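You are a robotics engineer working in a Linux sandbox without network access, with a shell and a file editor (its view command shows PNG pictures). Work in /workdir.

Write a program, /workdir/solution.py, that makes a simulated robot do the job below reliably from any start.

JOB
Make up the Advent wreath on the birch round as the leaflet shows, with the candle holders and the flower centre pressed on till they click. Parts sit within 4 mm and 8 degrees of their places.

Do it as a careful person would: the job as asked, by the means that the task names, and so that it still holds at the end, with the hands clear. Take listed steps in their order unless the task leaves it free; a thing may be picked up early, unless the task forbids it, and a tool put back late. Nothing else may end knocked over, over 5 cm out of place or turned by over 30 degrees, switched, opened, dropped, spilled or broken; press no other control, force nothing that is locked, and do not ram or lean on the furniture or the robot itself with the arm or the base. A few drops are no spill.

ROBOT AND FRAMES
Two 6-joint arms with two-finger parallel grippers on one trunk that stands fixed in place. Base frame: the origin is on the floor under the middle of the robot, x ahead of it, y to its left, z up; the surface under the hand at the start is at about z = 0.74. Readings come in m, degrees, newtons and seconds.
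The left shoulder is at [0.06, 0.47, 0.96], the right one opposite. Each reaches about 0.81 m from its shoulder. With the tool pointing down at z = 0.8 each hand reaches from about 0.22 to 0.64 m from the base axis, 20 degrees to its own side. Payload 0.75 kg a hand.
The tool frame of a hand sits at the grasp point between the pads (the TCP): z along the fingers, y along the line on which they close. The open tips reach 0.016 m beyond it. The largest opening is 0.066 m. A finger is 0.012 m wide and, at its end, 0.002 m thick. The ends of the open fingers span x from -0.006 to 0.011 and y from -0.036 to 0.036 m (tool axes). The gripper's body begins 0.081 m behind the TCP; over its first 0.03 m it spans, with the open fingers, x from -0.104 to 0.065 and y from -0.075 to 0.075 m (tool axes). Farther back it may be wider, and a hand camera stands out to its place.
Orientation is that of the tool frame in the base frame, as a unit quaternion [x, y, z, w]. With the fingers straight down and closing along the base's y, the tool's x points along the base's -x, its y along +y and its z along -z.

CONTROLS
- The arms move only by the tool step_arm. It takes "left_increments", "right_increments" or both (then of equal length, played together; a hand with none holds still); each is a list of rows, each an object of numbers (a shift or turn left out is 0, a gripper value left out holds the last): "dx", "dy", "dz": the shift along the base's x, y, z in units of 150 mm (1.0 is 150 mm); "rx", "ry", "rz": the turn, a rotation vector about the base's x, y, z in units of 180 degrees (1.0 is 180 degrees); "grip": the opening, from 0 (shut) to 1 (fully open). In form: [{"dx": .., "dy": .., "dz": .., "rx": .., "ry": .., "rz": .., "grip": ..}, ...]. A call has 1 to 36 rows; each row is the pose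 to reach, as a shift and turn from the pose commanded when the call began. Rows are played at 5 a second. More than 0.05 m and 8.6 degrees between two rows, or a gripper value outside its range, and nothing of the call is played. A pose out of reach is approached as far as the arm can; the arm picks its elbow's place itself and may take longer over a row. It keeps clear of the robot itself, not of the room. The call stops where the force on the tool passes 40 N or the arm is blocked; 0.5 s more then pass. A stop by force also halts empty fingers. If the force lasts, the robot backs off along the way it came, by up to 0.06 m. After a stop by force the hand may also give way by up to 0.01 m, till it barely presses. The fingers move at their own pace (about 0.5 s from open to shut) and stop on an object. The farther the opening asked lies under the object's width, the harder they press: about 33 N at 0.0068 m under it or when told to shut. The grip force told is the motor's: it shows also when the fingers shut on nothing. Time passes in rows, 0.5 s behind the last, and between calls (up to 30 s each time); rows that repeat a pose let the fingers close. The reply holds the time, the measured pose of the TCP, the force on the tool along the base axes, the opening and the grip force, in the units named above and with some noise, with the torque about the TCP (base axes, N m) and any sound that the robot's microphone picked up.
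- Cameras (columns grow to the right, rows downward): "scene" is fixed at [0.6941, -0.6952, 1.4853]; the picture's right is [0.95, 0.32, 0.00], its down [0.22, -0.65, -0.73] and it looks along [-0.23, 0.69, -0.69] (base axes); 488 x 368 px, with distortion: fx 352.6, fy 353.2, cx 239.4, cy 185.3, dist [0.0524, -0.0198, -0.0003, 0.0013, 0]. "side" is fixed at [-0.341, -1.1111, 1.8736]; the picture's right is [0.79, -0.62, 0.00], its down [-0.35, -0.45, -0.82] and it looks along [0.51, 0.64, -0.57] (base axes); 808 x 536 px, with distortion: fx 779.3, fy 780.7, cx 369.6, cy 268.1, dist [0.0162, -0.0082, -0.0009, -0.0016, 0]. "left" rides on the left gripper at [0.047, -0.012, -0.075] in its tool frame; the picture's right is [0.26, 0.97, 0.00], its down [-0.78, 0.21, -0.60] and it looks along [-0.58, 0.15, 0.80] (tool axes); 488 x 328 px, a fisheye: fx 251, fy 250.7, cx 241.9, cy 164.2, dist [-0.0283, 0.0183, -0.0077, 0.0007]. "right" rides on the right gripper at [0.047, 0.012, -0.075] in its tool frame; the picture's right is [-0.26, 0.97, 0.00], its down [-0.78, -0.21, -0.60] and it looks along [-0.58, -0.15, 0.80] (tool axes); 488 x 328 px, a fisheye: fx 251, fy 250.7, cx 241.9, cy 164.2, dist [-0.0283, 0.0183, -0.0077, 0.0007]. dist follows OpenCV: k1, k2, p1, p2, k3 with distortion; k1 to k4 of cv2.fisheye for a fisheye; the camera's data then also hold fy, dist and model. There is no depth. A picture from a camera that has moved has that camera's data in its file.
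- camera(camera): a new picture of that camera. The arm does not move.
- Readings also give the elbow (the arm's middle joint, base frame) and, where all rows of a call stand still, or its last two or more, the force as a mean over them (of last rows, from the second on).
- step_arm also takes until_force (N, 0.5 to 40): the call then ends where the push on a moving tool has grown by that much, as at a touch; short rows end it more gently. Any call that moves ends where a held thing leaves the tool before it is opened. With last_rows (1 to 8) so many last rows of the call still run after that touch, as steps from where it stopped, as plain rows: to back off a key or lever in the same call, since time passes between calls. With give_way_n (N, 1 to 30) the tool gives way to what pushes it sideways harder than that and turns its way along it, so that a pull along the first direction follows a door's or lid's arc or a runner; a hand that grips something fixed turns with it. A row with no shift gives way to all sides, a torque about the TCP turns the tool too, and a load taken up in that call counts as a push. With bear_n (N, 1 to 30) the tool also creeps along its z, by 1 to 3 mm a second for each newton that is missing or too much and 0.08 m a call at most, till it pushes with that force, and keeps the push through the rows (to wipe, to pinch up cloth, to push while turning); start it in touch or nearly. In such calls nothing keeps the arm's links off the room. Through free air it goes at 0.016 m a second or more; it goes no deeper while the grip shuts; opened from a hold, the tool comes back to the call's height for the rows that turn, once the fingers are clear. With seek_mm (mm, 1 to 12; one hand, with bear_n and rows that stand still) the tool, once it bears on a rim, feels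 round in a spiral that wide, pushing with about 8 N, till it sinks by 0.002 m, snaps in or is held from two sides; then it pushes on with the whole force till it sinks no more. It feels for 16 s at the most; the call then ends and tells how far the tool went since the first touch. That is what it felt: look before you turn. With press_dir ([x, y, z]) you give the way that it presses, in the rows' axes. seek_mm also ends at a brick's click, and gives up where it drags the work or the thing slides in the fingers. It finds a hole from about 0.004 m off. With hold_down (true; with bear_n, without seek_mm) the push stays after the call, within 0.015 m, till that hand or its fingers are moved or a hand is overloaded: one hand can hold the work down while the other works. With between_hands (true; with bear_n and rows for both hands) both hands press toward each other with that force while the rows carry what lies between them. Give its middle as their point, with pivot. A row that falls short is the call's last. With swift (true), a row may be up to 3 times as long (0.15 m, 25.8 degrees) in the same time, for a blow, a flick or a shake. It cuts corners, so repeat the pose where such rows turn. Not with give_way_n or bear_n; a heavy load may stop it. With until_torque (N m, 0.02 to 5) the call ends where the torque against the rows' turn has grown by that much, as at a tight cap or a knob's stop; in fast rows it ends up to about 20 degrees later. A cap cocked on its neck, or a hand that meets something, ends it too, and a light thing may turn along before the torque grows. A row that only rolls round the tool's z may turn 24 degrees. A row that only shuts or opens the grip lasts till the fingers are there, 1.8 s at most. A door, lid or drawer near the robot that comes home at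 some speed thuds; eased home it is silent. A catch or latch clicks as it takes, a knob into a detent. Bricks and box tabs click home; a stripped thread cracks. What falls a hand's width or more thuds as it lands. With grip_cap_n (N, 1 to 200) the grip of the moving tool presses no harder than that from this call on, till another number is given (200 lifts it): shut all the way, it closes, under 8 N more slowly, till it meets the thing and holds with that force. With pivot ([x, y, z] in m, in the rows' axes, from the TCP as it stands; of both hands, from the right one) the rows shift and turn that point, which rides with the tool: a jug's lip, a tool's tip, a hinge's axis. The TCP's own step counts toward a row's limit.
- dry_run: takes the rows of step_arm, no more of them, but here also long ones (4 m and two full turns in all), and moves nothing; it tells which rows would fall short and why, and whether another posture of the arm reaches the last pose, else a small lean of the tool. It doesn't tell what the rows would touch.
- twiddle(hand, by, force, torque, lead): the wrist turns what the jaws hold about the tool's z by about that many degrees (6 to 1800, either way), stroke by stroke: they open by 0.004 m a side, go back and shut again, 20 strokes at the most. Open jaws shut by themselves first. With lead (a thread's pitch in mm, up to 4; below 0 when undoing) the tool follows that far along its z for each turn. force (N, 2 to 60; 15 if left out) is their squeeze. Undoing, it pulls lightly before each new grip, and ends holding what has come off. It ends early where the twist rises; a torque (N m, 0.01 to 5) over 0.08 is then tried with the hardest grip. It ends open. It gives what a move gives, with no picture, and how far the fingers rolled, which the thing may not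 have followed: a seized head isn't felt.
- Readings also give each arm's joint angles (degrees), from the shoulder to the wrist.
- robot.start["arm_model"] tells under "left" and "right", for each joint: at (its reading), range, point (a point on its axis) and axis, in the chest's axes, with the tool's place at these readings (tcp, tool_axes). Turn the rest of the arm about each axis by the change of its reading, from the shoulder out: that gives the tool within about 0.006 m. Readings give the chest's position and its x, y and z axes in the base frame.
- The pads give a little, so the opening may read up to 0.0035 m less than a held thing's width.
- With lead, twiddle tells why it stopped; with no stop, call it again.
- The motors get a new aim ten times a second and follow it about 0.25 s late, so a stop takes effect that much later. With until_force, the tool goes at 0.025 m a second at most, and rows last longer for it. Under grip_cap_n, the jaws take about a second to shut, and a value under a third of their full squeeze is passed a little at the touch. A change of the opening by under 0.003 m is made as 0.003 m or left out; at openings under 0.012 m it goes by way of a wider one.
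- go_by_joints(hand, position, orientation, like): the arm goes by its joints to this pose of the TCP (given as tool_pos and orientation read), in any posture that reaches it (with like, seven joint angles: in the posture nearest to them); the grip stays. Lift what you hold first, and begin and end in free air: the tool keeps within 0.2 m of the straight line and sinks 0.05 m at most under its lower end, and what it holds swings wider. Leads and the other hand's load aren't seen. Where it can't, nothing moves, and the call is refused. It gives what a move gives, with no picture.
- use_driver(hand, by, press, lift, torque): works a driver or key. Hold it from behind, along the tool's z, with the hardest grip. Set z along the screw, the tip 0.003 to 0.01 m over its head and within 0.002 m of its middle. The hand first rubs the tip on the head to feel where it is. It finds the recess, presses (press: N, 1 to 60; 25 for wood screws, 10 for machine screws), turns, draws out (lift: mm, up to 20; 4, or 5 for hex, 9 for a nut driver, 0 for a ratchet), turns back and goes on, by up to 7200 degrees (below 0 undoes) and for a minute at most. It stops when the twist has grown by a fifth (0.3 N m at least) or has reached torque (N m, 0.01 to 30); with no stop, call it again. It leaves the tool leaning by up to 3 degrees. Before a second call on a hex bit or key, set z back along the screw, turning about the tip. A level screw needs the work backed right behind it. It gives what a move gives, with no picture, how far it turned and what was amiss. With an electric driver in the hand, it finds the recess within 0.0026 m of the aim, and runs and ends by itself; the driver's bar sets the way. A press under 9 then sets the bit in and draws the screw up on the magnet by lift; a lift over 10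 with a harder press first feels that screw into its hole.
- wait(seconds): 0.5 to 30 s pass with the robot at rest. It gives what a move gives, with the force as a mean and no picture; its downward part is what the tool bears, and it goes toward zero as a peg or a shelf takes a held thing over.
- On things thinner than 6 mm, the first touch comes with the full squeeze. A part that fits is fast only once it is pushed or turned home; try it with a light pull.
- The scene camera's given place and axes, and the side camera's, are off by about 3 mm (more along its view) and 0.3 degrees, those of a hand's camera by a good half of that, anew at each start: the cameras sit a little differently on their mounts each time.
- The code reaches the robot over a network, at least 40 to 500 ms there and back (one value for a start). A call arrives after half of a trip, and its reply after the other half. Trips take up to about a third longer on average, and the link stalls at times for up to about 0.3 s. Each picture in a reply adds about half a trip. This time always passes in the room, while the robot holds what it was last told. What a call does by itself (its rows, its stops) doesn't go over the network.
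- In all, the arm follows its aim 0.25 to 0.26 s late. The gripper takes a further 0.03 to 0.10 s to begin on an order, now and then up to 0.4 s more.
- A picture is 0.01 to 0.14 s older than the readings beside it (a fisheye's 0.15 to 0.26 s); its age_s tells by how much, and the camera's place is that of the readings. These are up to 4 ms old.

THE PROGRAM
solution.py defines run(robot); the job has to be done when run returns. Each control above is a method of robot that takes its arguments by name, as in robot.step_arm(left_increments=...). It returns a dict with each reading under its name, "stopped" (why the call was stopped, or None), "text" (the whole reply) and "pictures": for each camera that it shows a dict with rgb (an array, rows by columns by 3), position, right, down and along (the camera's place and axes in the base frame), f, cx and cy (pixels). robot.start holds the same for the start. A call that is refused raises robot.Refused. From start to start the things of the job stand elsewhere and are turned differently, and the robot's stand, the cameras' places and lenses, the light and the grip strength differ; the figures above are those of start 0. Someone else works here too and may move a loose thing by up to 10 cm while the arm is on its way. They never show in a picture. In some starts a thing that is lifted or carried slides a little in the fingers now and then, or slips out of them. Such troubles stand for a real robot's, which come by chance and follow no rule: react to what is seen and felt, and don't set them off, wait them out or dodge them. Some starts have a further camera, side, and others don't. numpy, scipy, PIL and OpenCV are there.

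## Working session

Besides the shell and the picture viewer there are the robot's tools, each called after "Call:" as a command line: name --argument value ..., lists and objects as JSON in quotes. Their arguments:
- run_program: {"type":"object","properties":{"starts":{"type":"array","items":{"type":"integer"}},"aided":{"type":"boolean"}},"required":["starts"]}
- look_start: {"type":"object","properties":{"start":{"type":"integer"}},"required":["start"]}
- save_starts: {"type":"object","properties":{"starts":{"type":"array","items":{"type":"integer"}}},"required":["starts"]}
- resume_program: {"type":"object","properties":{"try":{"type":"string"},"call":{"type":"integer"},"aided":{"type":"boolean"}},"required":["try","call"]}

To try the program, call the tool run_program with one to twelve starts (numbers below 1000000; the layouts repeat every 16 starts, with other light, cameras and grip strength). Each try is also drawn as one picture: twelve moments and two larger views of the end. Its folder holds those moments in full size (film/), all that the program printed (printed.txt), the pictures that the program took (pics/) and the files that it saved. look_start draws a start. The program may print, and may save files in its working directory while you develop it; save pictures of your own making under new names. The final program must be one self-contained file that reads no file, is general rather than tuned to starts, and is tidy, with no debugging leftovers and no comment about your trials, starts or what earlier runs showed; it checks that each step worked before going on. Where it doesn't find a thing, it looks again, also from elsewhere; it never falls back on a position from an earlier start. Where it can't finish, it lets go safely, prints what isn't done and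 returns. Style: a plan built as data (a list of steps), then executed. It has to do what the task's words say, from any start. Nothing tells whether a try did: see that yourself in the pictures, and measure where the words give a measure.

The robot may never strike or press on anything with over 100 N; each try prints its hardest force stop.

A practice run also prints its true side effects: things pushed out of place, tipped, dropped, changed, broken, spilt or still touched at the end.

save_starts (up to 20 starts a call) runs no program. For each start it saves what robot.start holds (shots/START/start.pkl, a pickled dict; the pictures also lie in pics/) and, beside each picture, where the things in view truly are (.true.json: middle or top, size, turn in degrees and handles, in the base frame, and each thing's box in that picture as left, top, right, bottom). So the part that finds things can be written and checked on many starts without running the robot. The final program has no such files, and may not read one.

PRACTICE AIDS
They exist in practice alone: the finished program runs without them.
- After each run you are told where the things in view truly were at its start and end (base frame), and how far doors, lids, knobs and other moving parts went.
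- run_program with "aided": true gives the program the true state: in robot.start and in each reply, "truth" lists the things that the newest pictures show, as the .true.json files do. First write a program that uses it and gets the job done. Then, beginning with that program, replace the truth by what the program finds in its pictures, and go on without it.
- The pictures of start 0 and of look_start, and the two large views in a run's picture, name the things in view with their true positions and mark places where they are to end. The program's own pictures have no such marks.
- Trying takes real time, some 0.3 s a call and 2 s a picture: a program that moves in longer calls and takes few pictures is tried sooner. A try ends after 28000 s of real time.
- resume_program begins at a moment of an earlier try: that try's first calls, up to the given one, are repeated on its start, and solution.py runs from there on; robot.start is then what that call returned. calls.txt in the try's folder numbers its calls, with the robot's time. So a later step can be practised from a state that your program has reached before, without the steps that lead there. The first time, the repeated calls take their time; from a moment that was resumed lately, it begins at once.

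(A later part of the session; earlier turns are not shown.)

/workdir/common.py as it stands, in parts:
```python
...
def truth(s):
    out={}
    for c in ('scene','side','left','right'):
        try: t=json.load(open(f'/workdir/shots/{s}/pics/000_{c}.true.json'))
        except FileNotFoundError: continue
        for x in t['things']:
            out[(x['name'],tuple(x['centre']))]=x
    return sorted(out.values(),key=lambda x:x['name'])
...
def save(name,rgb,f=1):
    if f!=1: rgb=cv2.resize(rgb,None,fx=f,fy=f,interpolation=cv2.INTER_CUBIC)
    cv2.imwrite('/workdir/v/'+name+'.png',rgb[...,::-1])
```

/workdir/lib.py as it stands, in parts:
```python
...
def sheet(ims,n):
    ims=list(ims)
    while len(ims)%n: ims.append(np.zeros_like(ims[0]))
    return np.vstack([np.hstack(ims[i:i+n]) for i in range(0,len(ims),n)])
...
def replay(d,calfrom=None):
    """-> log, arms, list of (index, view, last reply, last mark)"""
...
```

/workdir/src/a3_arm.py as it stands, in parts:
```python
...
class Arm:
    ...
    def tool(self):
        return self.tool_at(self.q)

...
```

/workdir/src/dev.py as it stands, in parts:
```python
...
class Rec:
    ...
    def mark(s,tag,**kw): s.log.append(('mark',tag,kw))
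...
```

View /workdir/runs/008_start2/film.png

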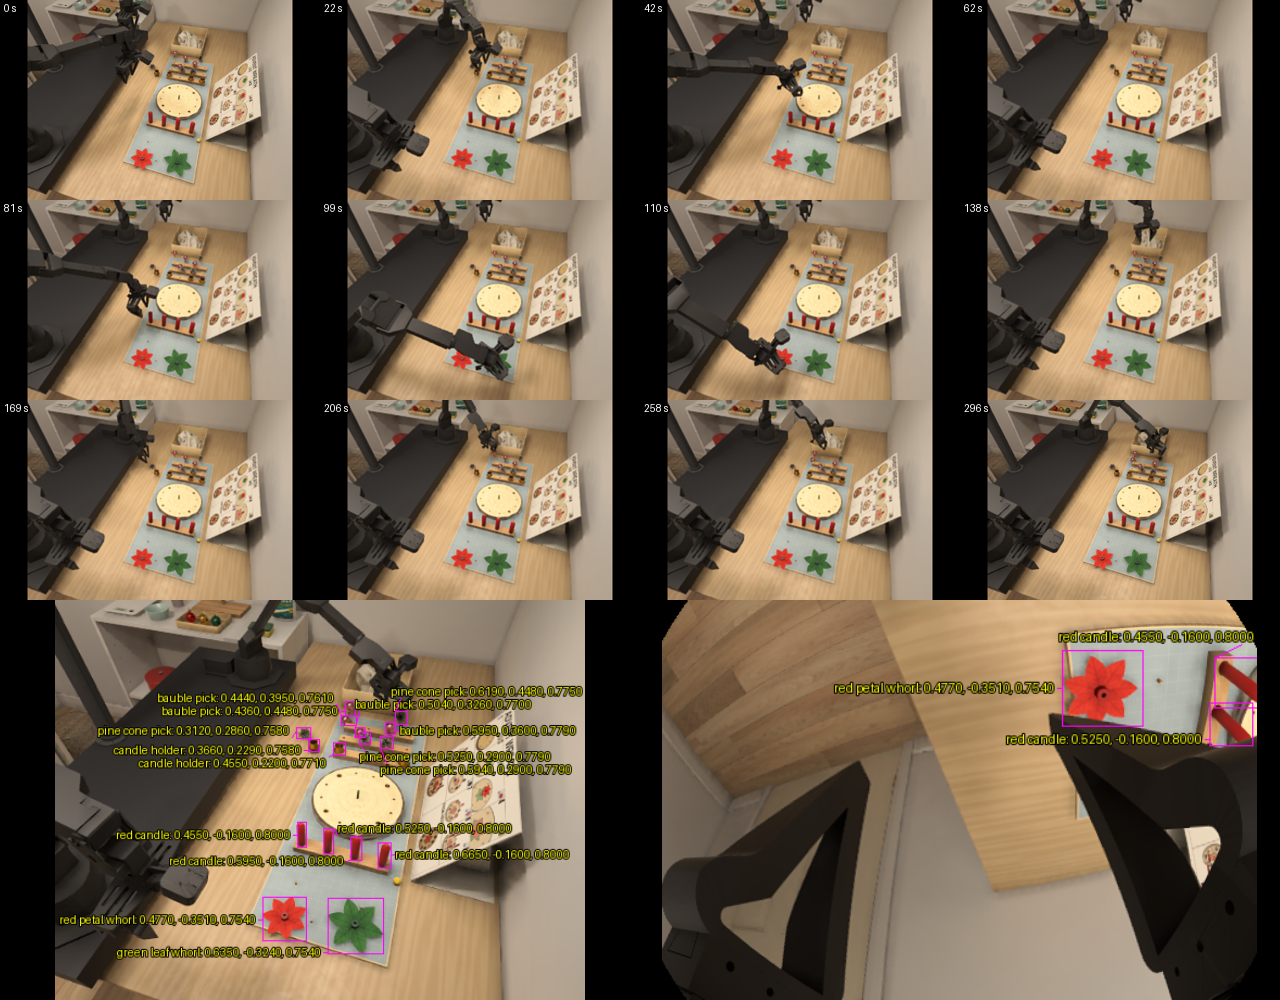

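```bash
cd /workdir && cat runs/008_start2/printed.txt; cat > t22.py <<'E'
from lib import *
import sys
L,arms,V,C=replay(sys.argv[1])
for v in V:
    if v.truth: print(v.i,v.mark[0] if v.mark else None,v.arm.side,v.tool[:3,3],[ (t['centre'],t['tilt']) for t in v.truth if 'bauble' in t['name'] and t['centre'][1]>.38])
print(V[-1].truth[:3])
E
python t22.py 008_start2
```

```text
cal [8, 7, 7, 7, 6, 6, 9, 8, 9, 8, 9, 9] True 0.32 L [-1.9   0.65 -0.36  4.37  0.87  0.36 -1.13 -0.57  1.63] R [ 0.63  0.5   0.17 -2.25  2.07  2.71  1.77  1.05  0.55] [552.28  29.06  -0.47]
done 148
3 None left [0.44 0.15 0.92] [([0.436, 0.448, 0.775], 0), ([0.52, 0.415, 0.775], 0)]
5 None left [0.59 0.2  0.91] [([0.436, 0.448, 0.775], 0), ([0.52, 0.415, 0.775], 0)]
7 None left [0.53 0.17 0.93] [([0.436, 0.448, 0.775], 0), ([0.52, 0.415, 0.775], 0)]
9 None left [0.5  0.11 0.91] [([0.436, 0.448, 0.775], 0), ([0.52, 0.415, 0.775], 0)]
11 None left [0.44 0.09 0.94] [([0.436, 0.448, 0.775], 0), ([0.52, 0.415, 0.775], 0)]
13 None left [0.47 0.04 0.93] [([0.436, 0.448, 0.775], 0), ([0.52, 0.415, 0.775], 0)]
15 None left [0.41 0.01 0.92] [([0.436, 0.448, 0.775], 0), ([0.52, 0.415, 0.775], 0)]
18 None right [ 0.46 -0.07  0.91] [([0.436, 0.448, 0.775], 0), ([0.52, 0.415, 0.775], 0)]
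20 None right [ 0.41 -0.01  0.92] [([0.436, 0.448, 0.775], 0), ([0.52, 0.415, 0.775], 0)]
22 None right [0.45 0.   0.95] [([0.436, 0.448, 0.775], 0), ([0.52, 0.415, 0.775], 0)]
24 None right [ 0.4  -0.01  0.89] [([0.436, 0.448, 0.775], 0), ([0.52, 0.415, 0.775], 0)]
26 None right [ 0.53 -0.11  0.9 ] [([0.436, 0.448, 0.775], 0), ([0.52, 0.415, 0.775], 0)]
28 None right [ 0.53 -0.1   0.91] [([0.436, 0.448, 0.775], 0), ([0.52, 0.415, 0.775], 0)]
34 survey right [ 0.4  -0.32  0.93] [([0.436, 0.448, 0.775], 0), ([0.52, 0.415, 0.775], 0)]
37 survey right [ 0.56 -0.32  0.93] [([0.436, 0.448, 0.775], 0), ([0.52, 0.415, 0.775], 0)]
40 survey right [ 0.64 -0.26  0.95] [([0.436, 0.448, 0.775], 0), ([0.52, 0.415, 0.775], 0)]
43 survey right [ 0.48 -0.26  0.93] [([0.436, 0.448, 0.775], 0), ([0.52, 0.415, 0.775], 0)]
46 close right [ 0.42 -0.17  0.86] [([0.436, 0.448, 0.775], 0), ([0.52, 0.415, 0.775], 0)]
49 close right [ 0.46 -0.2   0.86] [([0.436, 0.448, 0.775], 0), ([0.52, 0.415, 0.775], 0)]
52 close right [ 0.6  -0.32  0.82] [([0.436, 0.448, 0.775], 0), ([0.52, 0.415, 0.775], 0)]
55 close right [ 0.63 -0.36  0.82] [([0.436, 0.448, 0.775], 0), ([0.52, 0.415, 0.775], 0)]
58 close right [ 0.44 -0.35  0.82] [([0.436, 0.448, 0.775], 0), ([0.52, 0.415, 0.775], 0)]
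61 close right [ 0.47 -0.39  0.82] [([0.436, 0.448, 0.775], 0), ([0.52, 0.415, 0.775], 0)]
65 leaflet left [0.66 0.03 0.9 ] [([0.436, 0.448, 0.775], 0), ([0.52, 0.415, 0.775], 0)]
68 survey left [0.62 0.28 0.95] [([0.436, 0.448, 0.775], 0), ([0.52, 0.415, 0.775], 0)]
71 survey left [0.6  0.45 0.94] [([0.436, 0.448, 0.775], 0), ([0.52, 0.415, 0.775], 0)]
74 survey left [0.48 0.42 0.95] [([0.436, 0.448, 0.775], 0), ([0.52, 0.415, 0.775], 0)]
77 survey left [0.51 0.36 0.95] [([0.436, 0.448, 0.775], 0), ([0.52, 0.415, 0.775], 0)]
80 survey left [0.44 0.26 0.95] [([0.436, 0.448, 0.775], 0), ([0.52, 0.415, 0.775], 0)]
83 survey left [0.32 0.25 0.95] [([0.436, 0.448, 0.775], 0), ([0.52, 0.415, 0.775], 0)]
86 survey left [0.29 0.3  0.95] [([0.436, 0.448, 0.775], 0), ([0.52, 0.415, 0.775], 0)]
89 survey left [0.32 0.44 0.95] [([0.436, 0.448, 0.775], 0), ([0.52, 0.415, 0.775], 0)]
92 survey left [0.54 0.47 0.95] [([0.436, 0.448, 0.775], 0), ([0.52, 0.415, 0.775], 0)]
95 close left [0.32 0.32 0.82] [([0.436, 0.448, 0.775], 0), ([0.52, 0.415, 0.775], 0)]
98 close left [0.28 0.29 0.82] [([0.436, 0.448, 0.775], 0), ([0.52, 0.415, 0.775], 0)]
101 close left [0.38 0.26 0.81] [([0.436, 0.448, 0.775], 0), ([0.52, 0.415, 0.775], 0)]
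105 close left [0.34 0.24 0.83] [([0.436, 0.448, 0.775], 0), ([0.52, 0.415, 0.775], 0)]
109 close left [0.42 0.49 0.87] [([0.436, 0.448, 0.775], 0), ([0.52, 0.415, 0.775], 0)]
113 close left [0.41 0.43 0.83] [([0.436, 0.448, 0.775], 0), ([0.52, 0.415, 0.775], 0)]
117 close left [0.47 0.24 0.85] [([0.436, 0.448, 0.775], 0), ([0.52, 0.415, 0.775], 0)]
121 close left [0.43 0.22 0.85] [([0.436, 0.448, 0.775], 0), ([0.52, 0.415, 0.775], 0)]
124 close left [0.5  0.36 0.83] [([0.436, 0.448, 0.775], 0), ([0.52, 0.415, 0.775], 0)]
127 close left [0.47 0.32 0.82] [([0.436, 0.448, 0.775], 0), ([0.52, 0.415, 0.775], 0)]
130 close left [0.53 0.44 0.85] [([0.436, 0.448, 0.775], 0), ([0.444, 0.395, 0.761], 67)]
134 close left [0.48 0.4  0.83] [([0.436, 0.448, 0.775], 0), ([0.444, 0.395, 0.761], 67)]
137 close left [0.6  0.33 0.83] [([0.436, 0.448, 0.775], 0), ([0.444, 0.395, 0.761], 67)]
140 close left [0.56 0.29 0.83] [([0.436, 0.448, 0.775], 0), ([0.444, 0.395, 0.761], 67)]
143 close left [0.6  0.49 0.87] [([0.436, 0.448, 0.775], 0), ([0.444, 0.395, 0.761], 67)]
147 close left [0.59 0.42 0.83] [([0.436, 0.448, 0.775], 0), ([0.444, 0.395, 0.761], 67)]
[{'name': 'red candle', 'centre': [0.455, -0.16, 0.8], 'size': [0.021, 0.021, 0.097], 'yaw': -90.0, 'tilt': 0, 'foot_top_z': [0.752, 0.849]}, {'name': 'pine cone pick', 'centre': [0.312, 0.286, 0.758], 'size': [0.039, 0.037, 0.054], 'yaw': -90.0, 'tilt': 77, 'foot_top_z': [0.726, 0.79]}, {'name': 'bauble pick', 'centre': [0.436, 0.448, 0.775], 'size': [0.034, 0.034, 0.055], 'yaw': 3.0, 'tilt': 0, 'foot_top_z': [0.748, 0.803]}]
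```

Call:
run_program --starts '[1,3,4,5,6,7,8]' --aided true

```text
start 1: the program ran to its end; ended at 309 s after 113 calls; force stops 0; side effects: none; picture: runs/009_start1/film.png
truly, at the start (base frame, m): red candle middle [0.455, -0.11, 0.8], turned -90.0 degrees; pine cone pick middle [0.381, 0.31, 0.758], turned 40.0 degrees; bauble pick middle [0.439, 0.508, 0.767], turned 66.0 degrees; red candle middle [0.525, -0.11, 0.8], turned -90.0 degrees; pine cone pick middle [0.303, 0.391, 0.76], turned -91.0 degrees; bauble pick middle [0.525, 0.41, 0.779], turned -90.0 degrees; red candle middle [0.595, -0.11, 0.8], turned -90.0 degrees; pine cone pick middle [0.706, 0.33, 0.775], turned 87.0 degrees; bauble pick middle [0.606, 0.365, 0.775], turned 167.0 degrees; red candle middle [0.665, -0.11, 0.8], turned -90.0 degrees; pine cone pick middle [0.577, 0.504, 0.767], turned 154.0 degrees; bauble pick middle [0.659, 0.476, 0.775], turned 40.0 degrees; green leaf whorl middle [0.712, -0.265, 0.754], turned 40.0 degrees; red petal whorl middle [0.475, -0.217, 0.754], turned -90.0 degrees; candle holder middle [0.423, 0.267, 0.762], turned -85.0 degrees; candle holder middle [0.525, 0.27, 0.771], turned -90.0 degrees
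truly, at the end (base frame, m): red candle middle [0.455, -0.11, 0.8], turned -90.0 degrees; pine cone pick middle [0.381, 0.31, 0.758], turned 40.0 degrees; bauble pick middle [0.439, 0.508, 0.767], turned 66.0 degrees; red candle middle [0.525, -0.11, 0.8], turned -90.0 degrees; pine cone pick middle [0.303, 0.391, 0.76], turned -91.0 degrees; bauble pick middle [0.525, 0.41, 0.779], turned -90.0 degrees; red candle middle [0.595, -0.11, 0.8], turned -90.0 degrees; pine cone pick middle [0.706, 0.33, 0.775], turned 87.0 degrees; bauble pick middle [0.606, 0.365, 0.775], turned 167.0 degrees; red candle middle [0.665, -0.11, 0.8], turned -90.0 degrees; pine cone pick middle [0.577, 0.504, 0.767], turned 154.0 degrees; bauble pick middle [0.659, 0.476, 0.775], turned 40.0 degrees; green leaf whorl middle [0.712, -0.265, 0.754], turned 40.0 degrees; red petal whorl middle [0.475, -0.217, 0.754], turned -90.0 degrees; candle holder middle [0.423, 0.267, 0.762], turned -85.0 degrees; candle holder middle [0.525, 0.27, 0.771], turned -90.0 degrees
cal [7, 7, 10, 8, 7, 9, 7, 8, 9, 7, 7, 6] True 0.29 L [ 0.96  0.18  0.04 -2.6  -0.19  2.39 -0.97  0.36  1.35] R [-0.04 -0.    0.05  0.54 -1.12  0.55 -2.1  -1.39 -0.75] [561.32  80.1    0.21]
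done 153

start 3: the program ran to its end; ended at 302 s after 115 calls; force stops 0; side effects: none; picture: runs/009_start3/film.png
truly, at the start (base frame, m): red candle middle [0.455, -0.11, 0.8], turned -90.0 degrees; pine cone pick middle [0.328, 0.384, 0.76], turned 170.0 degrees; bauble pick middle [0.421, 0.45, 0.775], turned 45.0 degrees; red candle middle [0.525, -0.11, 0.8], turned -90.0 degrees; pine cone pick middle [0.363, 0.273, 0.767], turned 3.0 degrees; bauble pick middle [0.525, 0.41, 0.779], turned -90.0 degrees; red candle middle [0.595, -0.11, 0.8], turned -90.0 degrees; pine cone pick middle [0.576, 0.464, 0.775], turned -66.0 degrees; bauble pick middle [0.639, 0.447, 0.775], turned 100.0 degrees; red candle middle [0.665, -0.11, 0.8], turned -90.0 degrees; pine cone pick middle [0.59, 0.375, 0.769], turned -152.0 degrees; bauble pick middle [0.705, 0.448, 0.775], turned 152.0 degrees; green leaf whorl middle [0.71, -0.267, 0.754], turned 143.0 degrees; red petal whorl middle [0.475, -0.218, 0.754], turned -90.0 degrees; candle holder middle [0.363, 0.206, 0.758], turned -106.0 degrees; candle holder middle [0.46, 0.24, 0.762], turned 12.0 degrees
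truly, at the end (base frame, m): red candle middle [0.455, -0.11, 0.8], turned -90.0 degrees; pine cone pick middle [0.328, 0.384, 0.76], turned 170.0 degrees; bauble pick middle [0.421, 0.45, 0.775], turned 45.0 degrees; red candle middle [0.525, -0.11, 0.8], turned -90.0 degrees; pine cone pick middle [0.363, 0.273, 0.767], turned 3.0 degrees; bauble pick middle [0.525, 0.41, 0.779], turned -90.0 degrees; red candle middle [0.595, -0.11, 0.8], turned -90.0 degrees; pine cone pick middle [0.576, 0.464, 0.775], turned -66.0 degrees; bauble pick middle [0.639, 0.447, 0.775], turned 100.0 degrees; red candle middle [0.665, -0.11, 0.8], turned -90.0 degrees; pine cone pick middle [0.59, 0.375, 0.769], turned -152.0 degrees; bauble pick middle [0.705, 0.448, 0.775], turned 152.0 degrees; green leaf whorl middle [0.71, -0.267, 0.754], turned 143.0 degrees; red petal whorl middle [0.475, -0.218, 0.754], turned -90.0 degrees; candle holder middle [0.363, 0.206, 0.758], turned -106.0 degrees; candle holder middle [0.46, 0.24, 0.762], turned 12.0 degrees
cal [6, 11, 9, 8, 9, 7, 8, 8, 11, 7, 7, 9] True 0.36 L [ 2.78 -0.37  0.37 -5.94 -0.23 -1.94  0.27  2.18 -0.91] R [-1.37  0.59 -0.52  4.52 -1.19 -1.02  0.26 -3.18 -2.38] [564.39  84.05   0.58]
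done 155

start 4: the program ran to its end; ended at 295 s after 114 calls; force stops 0; side effects: none; picture: runs/009_start4/film.png
truly, at the start (base frame, m): red candle middle [0.455, -0.11, 0.8], turned -90.0 degrees; pine cone pick middle [0.455, 0.34, 0.779], turned -90.0 degrees; bauble pick middle [0.476, 0.495, 0.775], turned -41.0 degrees; red candle middle [0.525, -0.11, 0.8], turned -90.0 degrees; pine cone pick middle [0.53, 0.307, 0.77], turned 46.0 degrees; bauble pick middle [0.402, 0.322, 0.775], turned -15.0 degrees; red candle middle [0.595, -0.11, 0.8], turned -90.0 degrees; pine cone pick middle [0.717, 0.471, 0.775], turned 75.0 degrees; bauble pick middle [0.578, 0.445, 0.775], turned 180.0 degrees; red candle middle [0.665, -0.11, 0.8], turned -90.0 degrees; pine cone pick middle [0.652, 0.479, 0.775], turned 145.0 degrees; bauble pick middle [0.583, 0.52, 0.767], turned 148.0 degrees; green leaf whorl middle [0.628, -0.314, 0.754], turned -83.0 degrees; red petal whorl middle [0.475, -0.218, 0.754], turned -90.0 degrees; candle holder middle [0.455, 0.27, 0.771], turned -90.0 degrees; candle holder middle [0.378, 0.227, 0.758], turned -74.0 degrees
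truly, at the end (base frame, m): red candle middle [0.455, -0.11, 0.8], turned -90.0 degrees; pine cone pick middle [0.455, 0.34, 0.779], turned -90.0 degrees; bauble pick middle [0.476, 0.495, 0.775], turned -41.0 degrees; red candle middle [0.525, -0.11, 0.8], turned -90.0 degrees; pine cone pick middle [0.53, 0.307, 0.77], turned 46.0 degrees; bauble pick middle [0.402, 0.322, 0.775], turned -15.0 degrees; red candle middle [0.595, -0.11, 0.8], turned -90.0 degrees; pine cone pick middle [0.717, 0.471, 0.775], turned 75.0 degrees; bauble pick middle [0.578, 0.445, 0.775], turned 180.0 degrees; red candle middle [0.665, -0.11, 0.8], turned -90.0 degrees; pine cone pick middle [0.652, 0.479, 0.775], turned 145.0 degrees; bauble pick middle [0.583, 0.52, 0.767], turned 148.0 degrees; green leaf whorl middle [0.628, -0.314, 0.754], turned -83.0 degrees; red petal whorl middle [0.475, -0.218, 0.754], turned -90.0 degrees; candle holder middle [0.455, 0.27, 0.771], turned -90.0 degrees; candle holder middle [0.366, 0.148, 0.755], turned -64.0 degrees
cal [7, 8, 10, 9, 9, 9, 7, 8, 8, 11, 7, 6, 8] True 0.31 L [ 0.2   0.17 -0.1   0.33  0.33  2.5   4.11 -0.74 -4.37] R [-1.26  0.22 -0.43  4.33 -0.17 -0.34  0.58 -0.2  -0.84] [561.36  83.68   0.26]
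done 154

start 5: the program ran to its end; ended at 294 s after 111 calls; force stops 0; side effects: none; picture: runs/009_start5/film.png
truly, at the start (base frame, m): red candle middle [0.455, -0.11, 0.8], turned -90.0 degrees; pine cone pick middle [0.455, 0.34, 0.779], turned -90.0 degrees; bauble pick middle [0.415, 0.411, 0.775], turned -152.0 degrees; red candle middle [0.525, -0.11, 0.8], turned -90.0 degrees; pine cone pick middle [0.528, 0.307, 0.77], turned 74.0 degrees; bauble pick middle [0.39, 0.201, 0.767], turned -11.0 degrees; red candle middle [0.595, -0.11, 0.8], turned -90.0 degrees; pine cone pick middle [0.724, 0.339, 0.767], turned 55.0 degrees; bauble pick middle [0.719, 0.56, 0.753], turned -23.0 degrees; red candle middle [0.665, -0.11, 0.8], turned -90.0 degrees; pine cone pick middle [0.575, 0.469, 0.767], turned -43.0 degrees; bauble pick middle [0.651, 0.447, 0.775], turned 168.0 degrees; green leaf whorl middle [0.664, -0.287, 0.754], turned -74.0 degrees; red petal whorl middle [0.475, -0.218, 0.754], turned -90.0 degrees; candle holder middle [0.455, 0.27, 0.771], turned -90.0 degrees; candle holder middle [0.356, 0.261, 0.758], turned -53.0 degrees
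truly, at the end (base frame, m): red candle middle [0.455, -0.11, 0.8], turned -90.0 degrees; pine cone pick middle [0.455, 0.34, 0.779], turned -90.0 degrees; bauble pick middle [0.415, 0.411, 0.775], turned -152.0 degrees; red candle middle [0.525, -0.11, 0.8], turned -90.0 degrees; pine cone pick middle [0.528, 0.307, 0.77], turned 74.0 degrees; red candle middle [0.595, -0.11, 0.8], turned -90.0 degrees; pine cone pick middle [0.724, 0.339, 0.767], turned 55.0 degrees; bauble pick middle [0.719, 0.56, 0.753], turned -23.0 degrees; red candle middle [0.665, -0.11, 0.8], turned -90.0 degrees; pine cone pick middle [0.575, 0.469, 0.767], turned -43.0 degrees; bauble pick middle [0.617, 0.445, 0.761], turned 147.0 degrees; green leaf whorl middle [0.664, -0.287, 0.754], turned -74.0 degrees; red petal whorl middle [0.475, -0.218, 0.754], turned -90.0 degrees; candle holder middle [0.455, 0.27, 0.771], turned -90.0 degrees; candle holder middle [0.356, 0.261, 0.758], turned -53.0 degrees; candle holder middle [0.595, 0.27, 0.771], turned -90.0 degrees
cal [7, 10, 10, 9, 10, 9, 8, 8, 6, 9, 7, 6] True 0.4 L [-1.88  0.92 -0.65  6.18  1.73 -1.33  0.85  0.81  0.39] R [-0.66 -0.05  0.16  2.78  0.1  -0.68  2.22  0.62 -1.78] [556.02  83.91  -0.47]
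   # 134 step_arm 259.1 None ['heard: thud']
done 151

start 6: the program ran to its end; ended at 269 s after 100 calls; force stops 0; side effects: none; picture: runs/009_start6/film.png
truly, at the start (base frame, m): red candle middle [0.455, -0.16, 0.8], turned -90.0 degrees; pine cone pick middle [0.359, 0.183, 0.767], turned 89.0 degrees; bauble pick middle [0.406, 0.422, 0.775], turned -133.0 degrees; red candle middle [0.525, -0.16, 0.8], turned -90.0 degrees; pine cone pick middle [0.525, 0.29, 0.779], turned -90.0 degrees; bauble pick middle [0.525, 0.36, 0.779], turned -90.0 degrees; red candle middle [0.595, -0.16, 0.8], turned -90.0 degrees; pine cone pick middle [0.595, 0.29, 0.779], turned -90.0 degrees; bauble pick middle [0.594, 0.44, 0.775], turned -114.0 degrees; red candle middle [0.665, -0.16, 0.8], turned -90.0 degrees; pine cone pick middle [0.697, 0.275, 0.775], turned 173.0 degrees; bauble pick middle [0.699, 0.377, 0.775], turned -13.0 degrees; green leaf whorl middle [0.724, -0.266, 0.753], turned -85.0 degrees; red petal whorl middle [0.487, -0.336, 0.754], turned 162.0 degrees; candle holder middle [0.423, 0.286, 0.762], turned 47.0 degrees; candle holder middle [0.525, 0.22, 0.771], turned -90.0 degrees
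truly, at the end (base frame, m): red candle middle [0.455, -0.16, 0.8], turned -90.0 degrees; pine cone pick middle [0.359, 0.183, 0.767], turned 89.0 degrees; bauble pick middle [0.484, 0.412, 0.761], turned 128.0 degrees; red candle middle [0.525, -0.16, 0.8], turned -90.0 degrees; pine cone pick middle [0.525, 0.29, 0.779], turned -90.0 degrees; bauble pick middle [0.525, 0.36, 0.779], turned -90.0 degrees; red candle middle [0.595, -0.16, 0.8], turned -90.0 degrees; pine cone pick middle [0.595, 0.29, 0.779], turned -90.0 degrees; bauble pick middle [0.594, 0.44, 0.775], turned -114.0 degrees; red candle middle [0.665, -0.16, 0.8], turned -90.0 degrees; pine cone pick middle [0.697, 0.275, 0.775], turned 173.0 degrees; bauble pick middle [0.699, 0.377, 0.775], turned -13.0 degrees; green leaf whorl middle [0.724, -0.266, 0.753], turned -85.0 degrees; red petal whorl middle [0.487, -0.336, 0.754], turned 162.0 degrees; candle holder middle [0.423, 0.286, 0.762], turned 47.0 degrees; candle holder middle [0.525, 0.22, 0.771], turned -90.0 degrees
cal [8, 9, 8, 8, 8, 7, 7, 6, 8, 7, 7, 7] True 0.26 L [ 0.04  0.34 -0.27  0.33  1.16 -1.66 -0.21  1.64  0.05] R [ 0.11  0.04  0.24  0.   -0.37 -0.7   1.19  1.07 -0.71] [558.38  30.66   0.04]
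   # 101 step_arm 183.1 None ['heard: thud']
done 136

start 7: the program ran to its end; ended at 279 s after 107 calls; force stops 0; side effects: none; picture: runs/009_start7/film.png
truly, at the start (base frame, m): red candle middle [0.455, -0.11, 0.8], turned -90.0 degrees; pine cone pick middle [0.385, 0.279, 0.767], turned 174.0 degrees; bauble pick middle [0.403, 0.443, 0.775], turned 154.0 degrees; red candle middle [0.525, -0.11, 0.8], turned -90.0 degrees; pine cone pick middle [0.472, 0.306, 0.77], turned 1.0 degrees; bauble pick middle [0.525, 0.41, 0.779], turned -90.0 degrees; red candle middle [0.595, -0.11, 0.8], turned -90.0 degrees; pine cone pick middle [0.602, 0.505, 0.767], turned 20.0 degrees; bauble pick middle [0.533, 0.468, 0.775], turned -94.0 degrees; red candle middle [0.665, -0.11, 0.8], turned -90.0 degrees; pine cone pick middle [0.657, 0.375, 0.769], turned 0.0 degrees; bauble pick middle [0.717, 0.474, 0.775], turned 25.0 degrees; green leaf whorl middle [0.684, -0.263, 0.754], turned 179.0 degrees; red petal whorl middle [0.473, -0.325, 0.754], turned 76.0 degrees; candle holder middle [0.366, 0.347, 0.758], turned -24.0 degrees; candle holder middle [0.525, 0.27, 0.771], turned -90.0 degrees
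truly, at the end (base frame, m): red candle middle [0.455, -0.11, 0.8], turned -90.0 degrees; pine cone pick middle [0.385, 0.279, 0.767], turned 174.0 degrees; bauble pick middle [0.403, 0.443, 0.775], turned 154.0 degrees; red candle middle [0.525, -0.11, 0.8], turned -90.0 degrees; pine cone pick middle [0.472, 0.306, 0.77], turned 1.0 degrees; bauble pick middle [0.525, 0.41, 0.779], turned -90.0 degrees; red candle middle [0.595, -0.11, 0.8], turned -90.0 degrees; pine cone pick middle [0.602, 0.505, 0.767], turned 20.0 degrees; bauble pick middle [0.533, 0.468, 0.775], turned -94.0 degrees; red candle middle [0.665, -0.11, 0.8], turned -90.0 degrees; pine cone pick middle [0.657, 0.375, 0.769], turned 0.0 degrees; bauble pick middle [0.717, 0.474, 0.775], turned 25.0 degrees; green leaf whorl middle [0.684, -0.263, 0.754], turned 179.0 degrees; red petal whorl middle [0.473, -0.325, 0.754], turned 76.0 degrees; candle holder middle [0.366, 0.347, 0.758], turned -24.0 degrees; candle holder middle [0.525, 0.27, 0.771], turned -90.0 degrees
cal [10, 10, 10, 9, 8, 9, 9, 8, 6, 8, 7, 8] True 0.28 L [-0.04  0.41 -0.27 -0.69 -0.16  2.57  2.08 -0.34 -2.85] R [ 0.47  0.19  0.23 -2.27  0.41  2.34 -0.88 -0.69  0.68] [558.52  76.48  -0.18]
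done 145

start 8: the program ran to its end; ended at 277 s after 109 calls; force stops 0; side effects: none; picture: runs/009_start8/film.png
truly, at the start (base frame, m): red candle middle [0.455, -0.11, 0.8], turned -90.0 degrees; pine cone pick middle [0.455, 0.34, 0.779], turned -90.0 degrees; bauble pick middle [0.396, 0.402, 0.767], turned -125.0 degrees; red candle middle [0.525, -0.11, 0.8], turned -90.0 degrees; pine cone pick middle [0.368, 0.225, 0.767], turned -41.0 degrees; bauble pick middle [0.507, 0.376, 0.77], turned 166.0 degrees; red candle middle [0.595, -0.11, 0.8], turned -90.0 degrees; pine cone pick middle [0.595, 0.34, 0.779], turned -90.0 degrees; bauble pick middle [0.636, 0.473, 0.775], turned 54.0 degrees; red candle middle [0.665, -0.11, 0.8], turned -90.0 degrees; pine cone pick middle [0.566, 0.487, 0.775], turned 23.0 degrees; bauble pick middle [0.716, 0.374, 0.775], turned -61.0 degrees; green leaf whorl middle [0.666, -0.312, 0.754], turned 29.0 degrees; red petal whorl middle [0.475, -0.217, 0.754], turned -90.0 degrees; candle holder middle [0.521, 0.302, 0.762], turned 21.0 degrees; candle holder middle [0.386, 0.324, 0.758], turned -47.0 degrees
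truly, at the end (base frame, m): red candle middle [0.455, -0.11, 0.8], turned -90.0 degrees; pine cone pick middle [0.455, 0.34, 0.779], turned -90.0 degrees; bauble pick middle [0.396, 0.402, 0.767], turned -125.0 degrees; red candle middle [0.525, -0.11, 0.8], turned -90.0 degrees; pine cone pick middle [0.368, 0.225, 0.767], turned -41.0 degrees; bauble pick middle [0.507, 0.376, 0.77], turned 166.0 degrees; red candle middle [0.595, -0.11, 0.8], turned -90.0 degrees; pine cone pick middle [0.595, 0.34, 0.779], turned -90.0 degrees; bauble pick middle [0.636, 0.473, 0.775], turned 54.0 degrees; red candle middle [0.665, -0.11, 0.8], turned -90.0 degrees; pine cone pick middle [0.566, 0.487, 0.775], turned 23.0 degrees; bauble pick middle [0.716, 0.374, 0.775], turned -61.0 degrees; green leaf whorl middle [0.666, -0.312, 0.754], turned 29.0 degrees; red petal whorl middle [0.475, -0.217, 0.754], turned -90.0 degrees; candle holder middle [0.521, 0.302, 0.762], turned 21.0 degrees; candle holder middle [0.386, 0.324, 0.758], turned -47.0 degrees
cal [7, 9, 11, 9, 9, 9, 8, 8, 8, 9, 7, 6, 7] True 0.35 L [ 0.54  0.27 -0.09 -2.81 -0.59 -3.68 -0.66  0.62 -3.06] R [ 0.19  0.12  0.21 -1.56 -0.24 -2.18 -1.38  0.31  0.46] [561.48  74.94  -0.42]
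done 147
```

Call:
run_program --starts '[9,10,11,12,13,14,15]' --aided true

```text
start 9: the program ran to its end; ended at 314 s after 108 calls; force stops 0; side effects: none; picture: runs/010_start9/film.png
truly, at the start (base frame, m): red candle middle [0.455, -0.11, 0.8], turned -90.0 degrees; pine cone pick middle [0.371, 0.317, 0.767], turned -150.0 degrees; bauble pick middle [0.477, 0.478, 0.775], turned -63.0 degrees; red candle middle [0.525, -0.11, 0.8], turned -90.0 degrees; pine cone pick middle [0.525, 0.34, 0.779], turned -90.0 degrees; bauble pick middle [0.525, 0.41, 0.779], turned -90.0 degrees; red candle middle [0.595, -0.11, 0.8], turned -90.0 degrees; pine cone pick middle [0.573, 0.464, 0.775], turned -13.0 degrees; bauble pick middle [0.586, 0.368, 0.775], turned -84.0 degrees; red candle middle [0.665, -0.11, 0.8], turned -90.0 degrees; pine cone pick middle [0.716, 0.438, 0.763], turned -86.0 degrees; bauble pick middle [0.644, 0.477, 0.775], turned -80.0 degrees; green leaf whorl middle [0.696, -0.249, 0.754], turned -102.0 degrees; red petal whorl middle [0.475, -0.218, 0.754], turned -90.0 degrees; candle holder middle [0.455, 0.27, 0.771], turned -90.0 degrees; candle holder middle [0.376, 0.193, 0.758], turned 53.0 degrees
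truly, at the end (base frame, m): red candle middle [0.455, -0.11, 0.8], turned -90.0 degrees; pine cone pick middle [0.371, 0.317, 0.767], turned -150.0 degrees; bauble pick middle [0.477, 0.478, 0.775], turned -63.0 degrees; red candle middle [0.525, -0.11, 0.8], turned -90.0 degrees; pine cone pick middle [0.525, 0.34, 0.779], turned -90.0 degrees; bauble pick middle [0.525, 0.41, 0.779], turned -90.0 degrees; red candle middle [0.595, -0.11, 0.8], turned -90.0 degrees; pine cone pick middle [0.573, 0.464, 0.775], turned -13.0 degrees; bauble pick middle [0.586, 0.368, 0.775], turned -84.0 degrees; red candle middle [0.665, -0.11, 0.8], turned -90.0 degrees; pine cone pick middle [0.716, 0.438, 0.763], turned -86.0 degrees; bauble pick middle [0.644, 0.477, 0.775], turned -80.0 degrees; green leaf whorl middle [0.696, -0.249, 0.754], turned -102.0 degrees; red petal whorl middle [0.475, -0.218, 0.754], turned -90.0 degrees; candle holder middle [0.455, 0.27, 0.771], turned -90.0 degrees; candle holder middle [0.376, 0.193, 0.758], turned 53.0 degrees
cal [7, 8, 10, 9, 8, 7, 7, 8, 8, 8, 7, 6, 8] True 0.24 L [ 1.05  0.05  0.24 -1.65  0.15 -0.2  -0.13  0.75  0.14] R [ 0.04  0.43 -0.58  0.75 -0.91  1.61  1.84 -0.77  0.92] [561.62  83.24   0.61]
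done 146

start 10: the program ran to its end; ended at 269 s after 103 calls; force stops 0; side effects: none; picture: runs/010_start10/film.png
truly, at the start (base frame, m): red candle middle [0.455, -0.11, 0.8], turned -90.0 degrees; pine cone pick middle [0.455, 0.34, 0.779], turned -90.0 degrees; bauble pick middle [0.41, 0.462, 0.775], turned 24.0 degrees; red candle middle [0.525, -0.11, 0.8], turned -90.0 degrees; pine cone pick middle [0.38, 0.314, 0.759], turned -67.0 degrees; bauble pick middle [0.516, 0.437, 0.775], turned 70.0 degrees; red candle middle [0.595, -0.11, 0.8], turned -90.0 degrees; pine cone pick middle [0.595, 0.34, 0.779], turned -90.0 degrees; bauble pick middle [0.595, 0.41, 0.779], turned -90.0 degrees; red candle middle [0.665, -0.11, 0.8], turned -90.0 degrees; pine cone pick middle [0.652, 0.6, 0.76], turned 116.0 degrees; bauble pick middle [0.692, 0.378, 0.775], turned 121.0 degrees; green leaf whorl middle [0.669, -0.315, 0.754], turned 11.0 degrees; red petal whorl middle [0.475, -0.217, 0.754], turned -90.0 degrees; candle holder middle [0.36, 0.226, 0.758], turned 105.0 degrees; candle holder middle [0.525, 0.27, 0.771], turned -90.0 degrees
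truly, at the end (base frame, m): red candle middle [0.455, -0.11, 0.8], turned -90.0 degrees; pine cone pick middle [0.455, 0.34, 0.779], turned -90.0 degrees; bauble pick middle [0.41, 0.462, 0.775], turned 24.0 degrees; red candle middle [0.525, -0.11, 0.8], turned -90.0 degrees; pine cone pick middle [0.38, 0.314, 0.759], turned -67.0 degrees; bauble pick middle [0.516, 0.437, 0.775], turned 70.0 degrees; red candle middle [0.595, -0.11, 0.8], turned -90.0 degrees; pine cone pick middle [0.595, 0.34, 0.779], turned -90.0 degrees; bauble pick middle [0.595, 0.41, 0.779], turned -90.0 degrees; red candle middle [0.665, -0.11, 0.8], turned -90.0 degrees; pine cone pick middle [0.652, 0.6, 0.76], turned 116.0 degrees; bauble pick middle [0.692, 0.378, 0.775], turned 121.0 degrees; green leaf whorl middle [0.669, -0.315, 0.754], turned 11.0 degrees; red petal whorl middle [0.475, -0.217, 0.754], turned -90.0 degrees; candle holder middle [0.36, 0.226, 0.758], turned 105.0 degrees; candle holder middle [0.525, 0.27, 0.771], turned -90.0 degrees
cal [7, 10, 7, 8, 6, 8, 9, 9, 8, 7, 6, 8] True 0.28 L [-1.73  0.54 -0.43  3.96 -1.08  4.27 -0.79  0.63  1.33] R [ 0.06  0.11 -0.09 -1.11  0.28  2.83  2.55  1.75 -2.64] [561.13  77.17  -0.23]
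done 139

start 11: the program ran to its end; ended at 334 s after 117 calls; force stops 0; side effects: none; picture: runs/010_start11/film.png
truly, at the start (base frame, m): red candle middle [0.455, -0.11, 0.8], turned -90.0 degrees; pine cone pick middle [0.506, 0.373, 0.775], turned -51.0 degrees; bauble pick middle [0.391, 0.463, 0.767], turned -43.0 degrees; red candle middle [0.525, -0.11, 0.8], turned -90.0 degrees; pine cone pick middle [0.294, 0.352, 0.759], turned 24.0 degrees; bauble pick middle [0.389, 0.264, 0.767], turned 119.0 degrees; red candle middle [0.595, -0.11, 0.8], turned -90.0 degrees; pine cone pick middle [0.558, 0.504, 0.767], turned 94.0 degrees; bauble pick middle [0.622, 0.377, 0.775], turned -176.0 degrees; red candle middle [0.665, -0.11, 0.8], turned -90.0 degrees; pine cone pick middle [0.618, 0.504, 0.767], turned 109.0 degrees; bauble pick middle [0.723, 0.49, 0.767], turned -49.0 degrees; green leaf whorl middle [0.706, -0.294, 0.754], turned 48.0 degrees; red petal whorl middle [0.475, -0.218, 0.754], turned -90.0 degrees; candle holder middle [0.358, 0.198, 0.758], turned -74.0 degrees; candle holder middle [0.525, 0.27, 0.771], turned -90.0 degrees
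truly, at the end (base frame, m): red candle middle [0.455, -0.11, 0.8], turned -90.0 degrees; pine cone pick middle [0.506, 0.373, 0.775], turned -51.0 degrees; bauble pick middle [0.391, 0.463, 0.767], turned -43.0 degrees; red candle middle [0.525, -0.11, 0.8], turned -90.0 degrees; pine cone pick middle [0.294, 0.352, 0.759], turned 24.0 degrees; bauble pick middle [0.389, 0.264, 0.767], turned 119.0 degrees; red candle middle [0.595, -0.11, 0.8], turned -90.0 degrees; pine cone pick middle [0.558, 0.504, 0.767], turned 94.0 degrees; bauble pick middle [0.622, 0.377, 0.775], turned -176.0 degrees; red candle middle [0.665, -0.11, 0.8], turned -90.0 degrees; pine cone pick middle [0.618, 0.504, 0.767], turned 109.0 degrees; bauble pick middle [0.723, 0.49, 0.767], turned -49.0 degrees; green leaf whorl middle [0.706, -0.294, 0.754], turned 48.0 degrees; red petal whorl middle [0.475, -0.218, 0.754], turned -90.0 degrees; candle holder middle [0.358, 0.198, 0.758], turned -74.0 degrees; candle holder middle [0.525, 0.27, 0.771], turned -90.0 degrees
cal [6, 6, 10, 8, 8, 7, 6, 8, 6, 6, 6, 6] True 0.28 L [-0.36  0.49 -0.56 -0.35 -0.69 -2.69 -0.63 -0.29 -1.9 ] R [-0.56  0.04 -0.01  0.43  0.39  2.16  1.7   1.45 -2.22] [562.02  76.13  -0.5 ]
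done 159

start 12: the program ran to its end; ended at 353 s after 117 calls; force stops 0; side effects: none; picture: runs/010_start12/film.png
truly, at the start (base frame, m): red candle middle [0.455, -0.16, 0.8], turned -90.0 degrees; pine cone pick middle [0.517, 0.408, 0.775], turned -77.0 degrees; bauble pick middle [0.389, 0.365, 0.767], turned 79.0 degrees; red candle middle [0.525, -0.16, 0.8], turned -90.0 degrees; pine cone pick middle [0.356, 0.244, 0.767], turned 158.0 degrees; bauble pick middle [0.522, 0.319, 0.775], turned -86.0 degrees; red candle middle [0.595, -0.16, 0.8], turned -90.0 degrees; pine cone pick middle [0.702, 0.298, 0.775], turned -6.0 degrees; bauble pick middle [0.592, 0.444, 0.775], turned -61.0 degrees; red candle middle [0.665, -0.16, 0.8], turned -90.0 degrees; pine cone pick middle [0.666, 0.453, 0.767], turned -82.0 degrees; bauble pick middle [0.649, 0.325, 0.77], turned 179.0 degrees; green leaf whorl middle [0.702, -0.337, 0.754], turned 125.0 degrees; red petal whorl middle [0.475, -0.267, 0.754], turned -90.0 degrees; candle holder middle [0.462, 0.252, 0.762], turned -35.0 degrees; candle holder middle [0.525, 0.22, 0.771], turned -90.0 degrees
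truly, at the end (base frame, m): red candle middle [0.455, -0.16, 0.8], turned -90.0 degrees; pine cone pick middle [0.517, 0.408, 0.775], turned -77.0 degrees; bauble pick middle [0.389, 0.365, 0.767], turned 79.0 degrees; red candle middle [0.525, -0.16, 0.8], turned -90.0 degrees; pine cone pick middle [0.356, 0.244, 0.767], turned 158.0 degrees; bauble pick middle [0.522, 0.319, 0.775], turned -86.0 degrees; red candle middle [0.595, -0.16, 0.8], turned -90.0 degrees; pine cone pick middle [0.702, 0.298, 0.775], turned -6.0 degrees; bauble pick middle [0.592, 0.444, 0.775], turned -61.0 degrees; red candle middle [0.665, -0.16, 0.8], turned -90.0 degrees; pine cone pick middle [0.666, 0.453, 0.767], turned -82.0 degrees; bauble pick middle [0.649, 0.325, 0.77], turned 179.0 degrees; green leaf whorl middle [0.702, -0.337, 0.754], turned 125.0 degrees; red petal whorl middle [0.475, -0.267, 0.754], turned -90.0 degrees; candle holder middle [0.462, 0.252, 0.762], turned -35.0 degrees; candle holder middle [0.525, 0.22, 0.771], turned -90.0 degrees
cal [8, 8, 6, 8, 9, 7, 7, 7, 9, 10, 6, 9, 8] True 0.28 L [ 0.09  0.25 -0.09  1.13  1.36  3.11  0.11 -1.26 -3.38] R [ 0.7   0.3  -0.31 -0.27 -1.29  0.85  1.73  1.4  -2.26] [559.36  34.9    0.52]
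done 159

start 13: the program ran to its end; ended at 292 s after 110 calls; force stops 0; side effects: none; picture: runs/010_start13/film.png
truly, at the start (base frame, m): red candle middle [0.455, -0.16, 0.8], turned -90.0 degrees; pine cone pick middle [0.507, 0.323, 0.775], turned -77.0 degrees; bauble pick middle [0.447, 0.408, 0.775], turned -121.0 degrees; red candle middle [0.525, -0.16, 0.8], turned -90.0 degrees; pine cone pick middle [0.365, 0.299, 0.767], turned -115.0 degrees; bauble pick middle [0.522, 0.4, 0.775], turned -164.0 degrees; red candle middle [0.595, -0.16, 0.8], turned -90.0 degrees; pine cone pick middle [0.595, 0.29, 0.779], turned -90.0 degrees; bauble pick middle [0.602, 0.426, 0.775], turned 176.0 degrees; red candle middle [0.665, -0.16, 0.8], turned -90.0 degrees; pine cone pick middle [0.665, 0.29, 0.779], turned -90.0 degrees; bauble pick middle [0.678, 0.407, 0.775], turned -50.0 degrees; green leaf whorl middle [0.691, -0.278, 0.754], turned -158.0 degrees; red petal whorl middle [0.475, -0.267, 0.754], turned -90.0 degrees; candle holder middle [0.382, 0.207, 0.758], turned 33.0 degrees; candle holder middle [0.483, 0.252, 0.762], turned -68.0 degrees
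truly, at the end (base frame, m): red candle middle [0.455, -0.16, 0.8], turned -90.0 degrees; pine cone pick middle [0.507, 0.323, 0.775], turned -77.0 degrees; bauble pick middle [0.447, 0.408, 0.775], turned -121.0 degrees; red candle middle [0.525, -0.16, 0.8], turned -90.0 degrees; pine cone pick middle [0.365, 0.299, 0.767], turned -115.0 degrees; bauble pick middle [0.522, 0.4, 0.775], turned -164.0 degrees; red candle middle [0.595, -0.16, 0.8], turned -90.0 degrees; pine cone pick middle [0.595, 0.29, 0.779], turned -90.0 degrees; bauble pick middle [0.602, 0.426, 0.775], turned 176.0 degrees; red candle middle [0.665, -0.16, 0.8], turned -90.0 degrees; pine cone pick middle [0.665, 0.29, 0.779], turned -90.0 degrees; bauble pick middle [0.678, 0.407, 0.775], turned -50.0 degrees; green leaf whorl middle [0.691, -0.278, 0.754], turned -158.0 degrees; red petal whorl middle [0.475, -0.267, 0.754], turned -90.0 degrees; candle holder middle [0.382, 0.207, 0.758], turned 33.0 degrees; candle holder middle [0.483, 0.252, 0.762], turned -68.0 degrees
cal [8, 9, 9, 8, 10, 8, 9, 8, 8, 9, 7, 10, 8] True 0.39 L [ 0.55  0.22  0.01 -1.82 -0.96  3.64  0.51 -1.64 -0.54] R [-0.32  0.45 -0.75  0.47  0.56  0.03 -2.65  0.44  1.98] [562.45  27.87  -0.03]
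done 148

start 14: the program ran to its end; ended at 299 s after 115 calls; force stops 0; side effects: none; picture: runs/010_start14/film.png
truly, at the start (base frame, m): red candle middle [0.455, -0.16, 0.8], turned -90.0 degrees; pine cone pick middle [0.455, 0.29, 0.779], turned -90.0 degrees; bauble pick middle [0.395, 0.436, 0.767], turned 107.0 degrees; red candle middle [0.525, -0.16, 0.8], turned -90.0 degrees; pine cone pick middle [0.526, 0.257, 0.775], turned 145.0 degrees; bauble pick middle [0.372, 0.288, 0.767], turned -74.0 degrees; red candle middle [0.595, -0.16, 0.8], turned -90.0 degrees; pine cone pick middle [0.689, 0.429, 0.775], turned 125.0 degrees; bauble pick middle [0.602, 0.331, 0.775], turned 174.0 degrees; red candle middle [0.665, -0.16, 0.8], turned -90.0 degrees; pine cone pick middle [0.714, 0.314, 0.775], turned -34.0 degrees; bauble pick middle [0.562, 0.424, 0.775], turned -76.0 degrees; green leaf whorl middle [0.658, -0.335, 0.754], turned 35.0 degrees; red petal whorl middle [0.488, -0.317, 0.754], turned 35.0 degrees; candle holder middle [0.386, 0.166, 0.758], turned 76.0 degrees; candle holder middle [0.359, 0.228, 0.758], turned 124.0 degrees
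truly, at the end (base frame, m): red candle middle [0.455, -0.16, 0.8], turned -90.0 degrees; pine cone pick middle [0.455, 0.29, 0.779], turned -90.0 degrees; bauble pick middle [0.395, 0.436, 0.767], turned 107.0 degrees; red candle middle [0.525, -0.16, 0.8], turned -90.0 degrees; pine cone pick middle [0.526, 0.257, 0.775], turned 145.0 degrees; bauble pick middle [0.372, 0.288, 0.767], turned -74.0 degrees; red candle middle [0.595, -0.16, 0.8], turned -90.0 degrees; pine cone pick middle [0.689, 0.429, 0.775], turned 125.0 degrees; bauble pick middle [0.602, 0.331, 0.775], turned 174.0 degrees; red candle middle [0.665, -0.16, 0.8], turned -90.0 degrees; pine cone pick middle [0.714, 0.314, 0.775], turned -34.0 degrees; bauble pick middle [0.562, 0.424, 0.775], turned -76.0 degrees; green leaf whorl middle [0.658, -0.335, 0.754], turned 35.0 degrees; red petal whorl middle [0.488, -0.317, 0.754], turned 35.0 degrees; candle holder middle [0.386, 0.166, 0.758], turned 76.0 degrees; candle holder middle [0.359, 0.228, 0.758], turned 124.0 degrees
cal [9, 9, 9, 8, 9, 8, 7, 8, 8, 7, 7, 7, 8] True 0.32 L [-1.21  0.84 -0.84  2.89 -0.67 -3.61  2.06 -1.6  -3.05] R [ 0.85  0.11  0.45 -2.92 -1.24 -6.42 -1.84  0.18  3.06] [561.45  27.94  -0.06]
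done 155

start 15: the program ran to its end; ended at 318 s after 117 calls; force stops 0; side effects: none; picture: runs/010_start15/film.png
truly, at the start (base frame, m): red candle middle [0.455, -0.11, 0.8], turned -90.0 degrees; pine cone pick middle [0.449, 0.306, 0.77], turned -110.0 degrees; bauble pick middle [0.463, 0.507, 0.767], turned -102.0 degrees; red candle middle [0.525, -0.11, 0.8], turned -90.0 degrees; pine cone pick middle [0.379, 0.313, 0.767], turned -45.0 degrees; bauble pick middle [0.525, 0.41, 0.779], turned -90.0 degrees; red candle middle [0.595, -0.11, 0.8], turned -90.0 degrees; pine cone pick middle [0.557, 0.506, 0.767], turned -172.0 degrees; bauble pick middle [0.609, 0.384, 0.775], turned 120.0 degrees; red candle middle [0.665, -0.11, 0.8], turned -90.0 degrees; pine cone pick middle [0.68, 0.462, 0.775], turned -165.0 degrees; bauble pick middle [0.619, 0.472, 0.775], turned -115.0 degrees; green leaf whorl middle [0.654, -0.323, 0.754], turned -95.0 degrees; red petal whorl middle [0.491, -0.268, 0.754], turned 98.0 degrees; candle holder middle [0.41, 0.246, 0.766], turned 90.0 degrees; candle holder middle [0.518, 0.309, 0.762], turned 169.0 degrees
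truly, at the end (base frame, m): red candle middle [0.455, -0.11, 0.8], turned -90.0 degrees; pine cone pick middle [0.449, 0.306, 0.77], turned -110.0 degrees; bauble pick middle [0.463, 0.507, 0.767], turned -102.0 degrees; red candle middle [0.525, -0.11, 0.8], turned -90.0 degrees; pine cone pick middle [0.379, 0.313, 0.767], turned -45.0 degrees; bauble pick middle [0.525, 0.41, 0.779], turned -90.0 degrees; red candle middle [0.595, -0.11, 0.8], turned -90.0 degrees; pine cone pick middle [0.557, 0.506, 0.767], turned -172.0 degrees; bauble pick middle [0.609, 0.384, 0.775], turned 120.0 degrees; red candle middle [0.665, -0.11, 0.8], turned -90.0 degrees; pine cone pick middle [0.68, 0.462, 0.775], turned -165.0 degrees; bauble pick middle [0.619, 0.472, 0.775], turned -115.0 degrees; green leaf whorl middle [0.654, -0.323, 0.754], turned -95.0 degrees; red petal whorl middle [0.491, -0.268, 0.754], turned 98.0 degrees; candle holder middle [0.41, 0.246, 0.766], turned 90.0 degrees; candle holder middle [0.518, 0.309, 0.762], turned 169.0 degrees
cal [6, 7, 8, 7, 7, 6, 6, 7, 7, 6] True 0.31 L [ 2.04  0.12  0.02 -2.15  0.25  4.51  1.18  1.45 -2.63] R [ 1.37  0.52 -0.6  -0.89 -4.08 -4.77  2.38 -2.62  1.09] [567.37  89.74   1.34]
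done 157
```

```bash
cd /workdir
cat >> lib.py <<'E'
E7={0:'008',2:'008',**{k:'009' for k in (1,3,4,5,6,7,8)},**{k:'010' for k in range(9,16)}}
def e7(s): return replay(f'{E7[s]}_start{s}')
E
cat > t23.py <<'E'
from lib import *
ims=[]
for s in range(16):
    L,arms,V,C=e7(s)
    ims.append([v for v in V if v.mark and v.mark[0]=='leaflet'][0].rgb[::-1,::-1])
save('leaf16',sheet(ims,4))
L,arms,V,C=e7(1)
save('surv1',sheet([v.rgb[::-1,::-1] for v in V if v.mark and v.mark[0]=='survey'],4))
E
python t23.py
```

```text
(no output)
```

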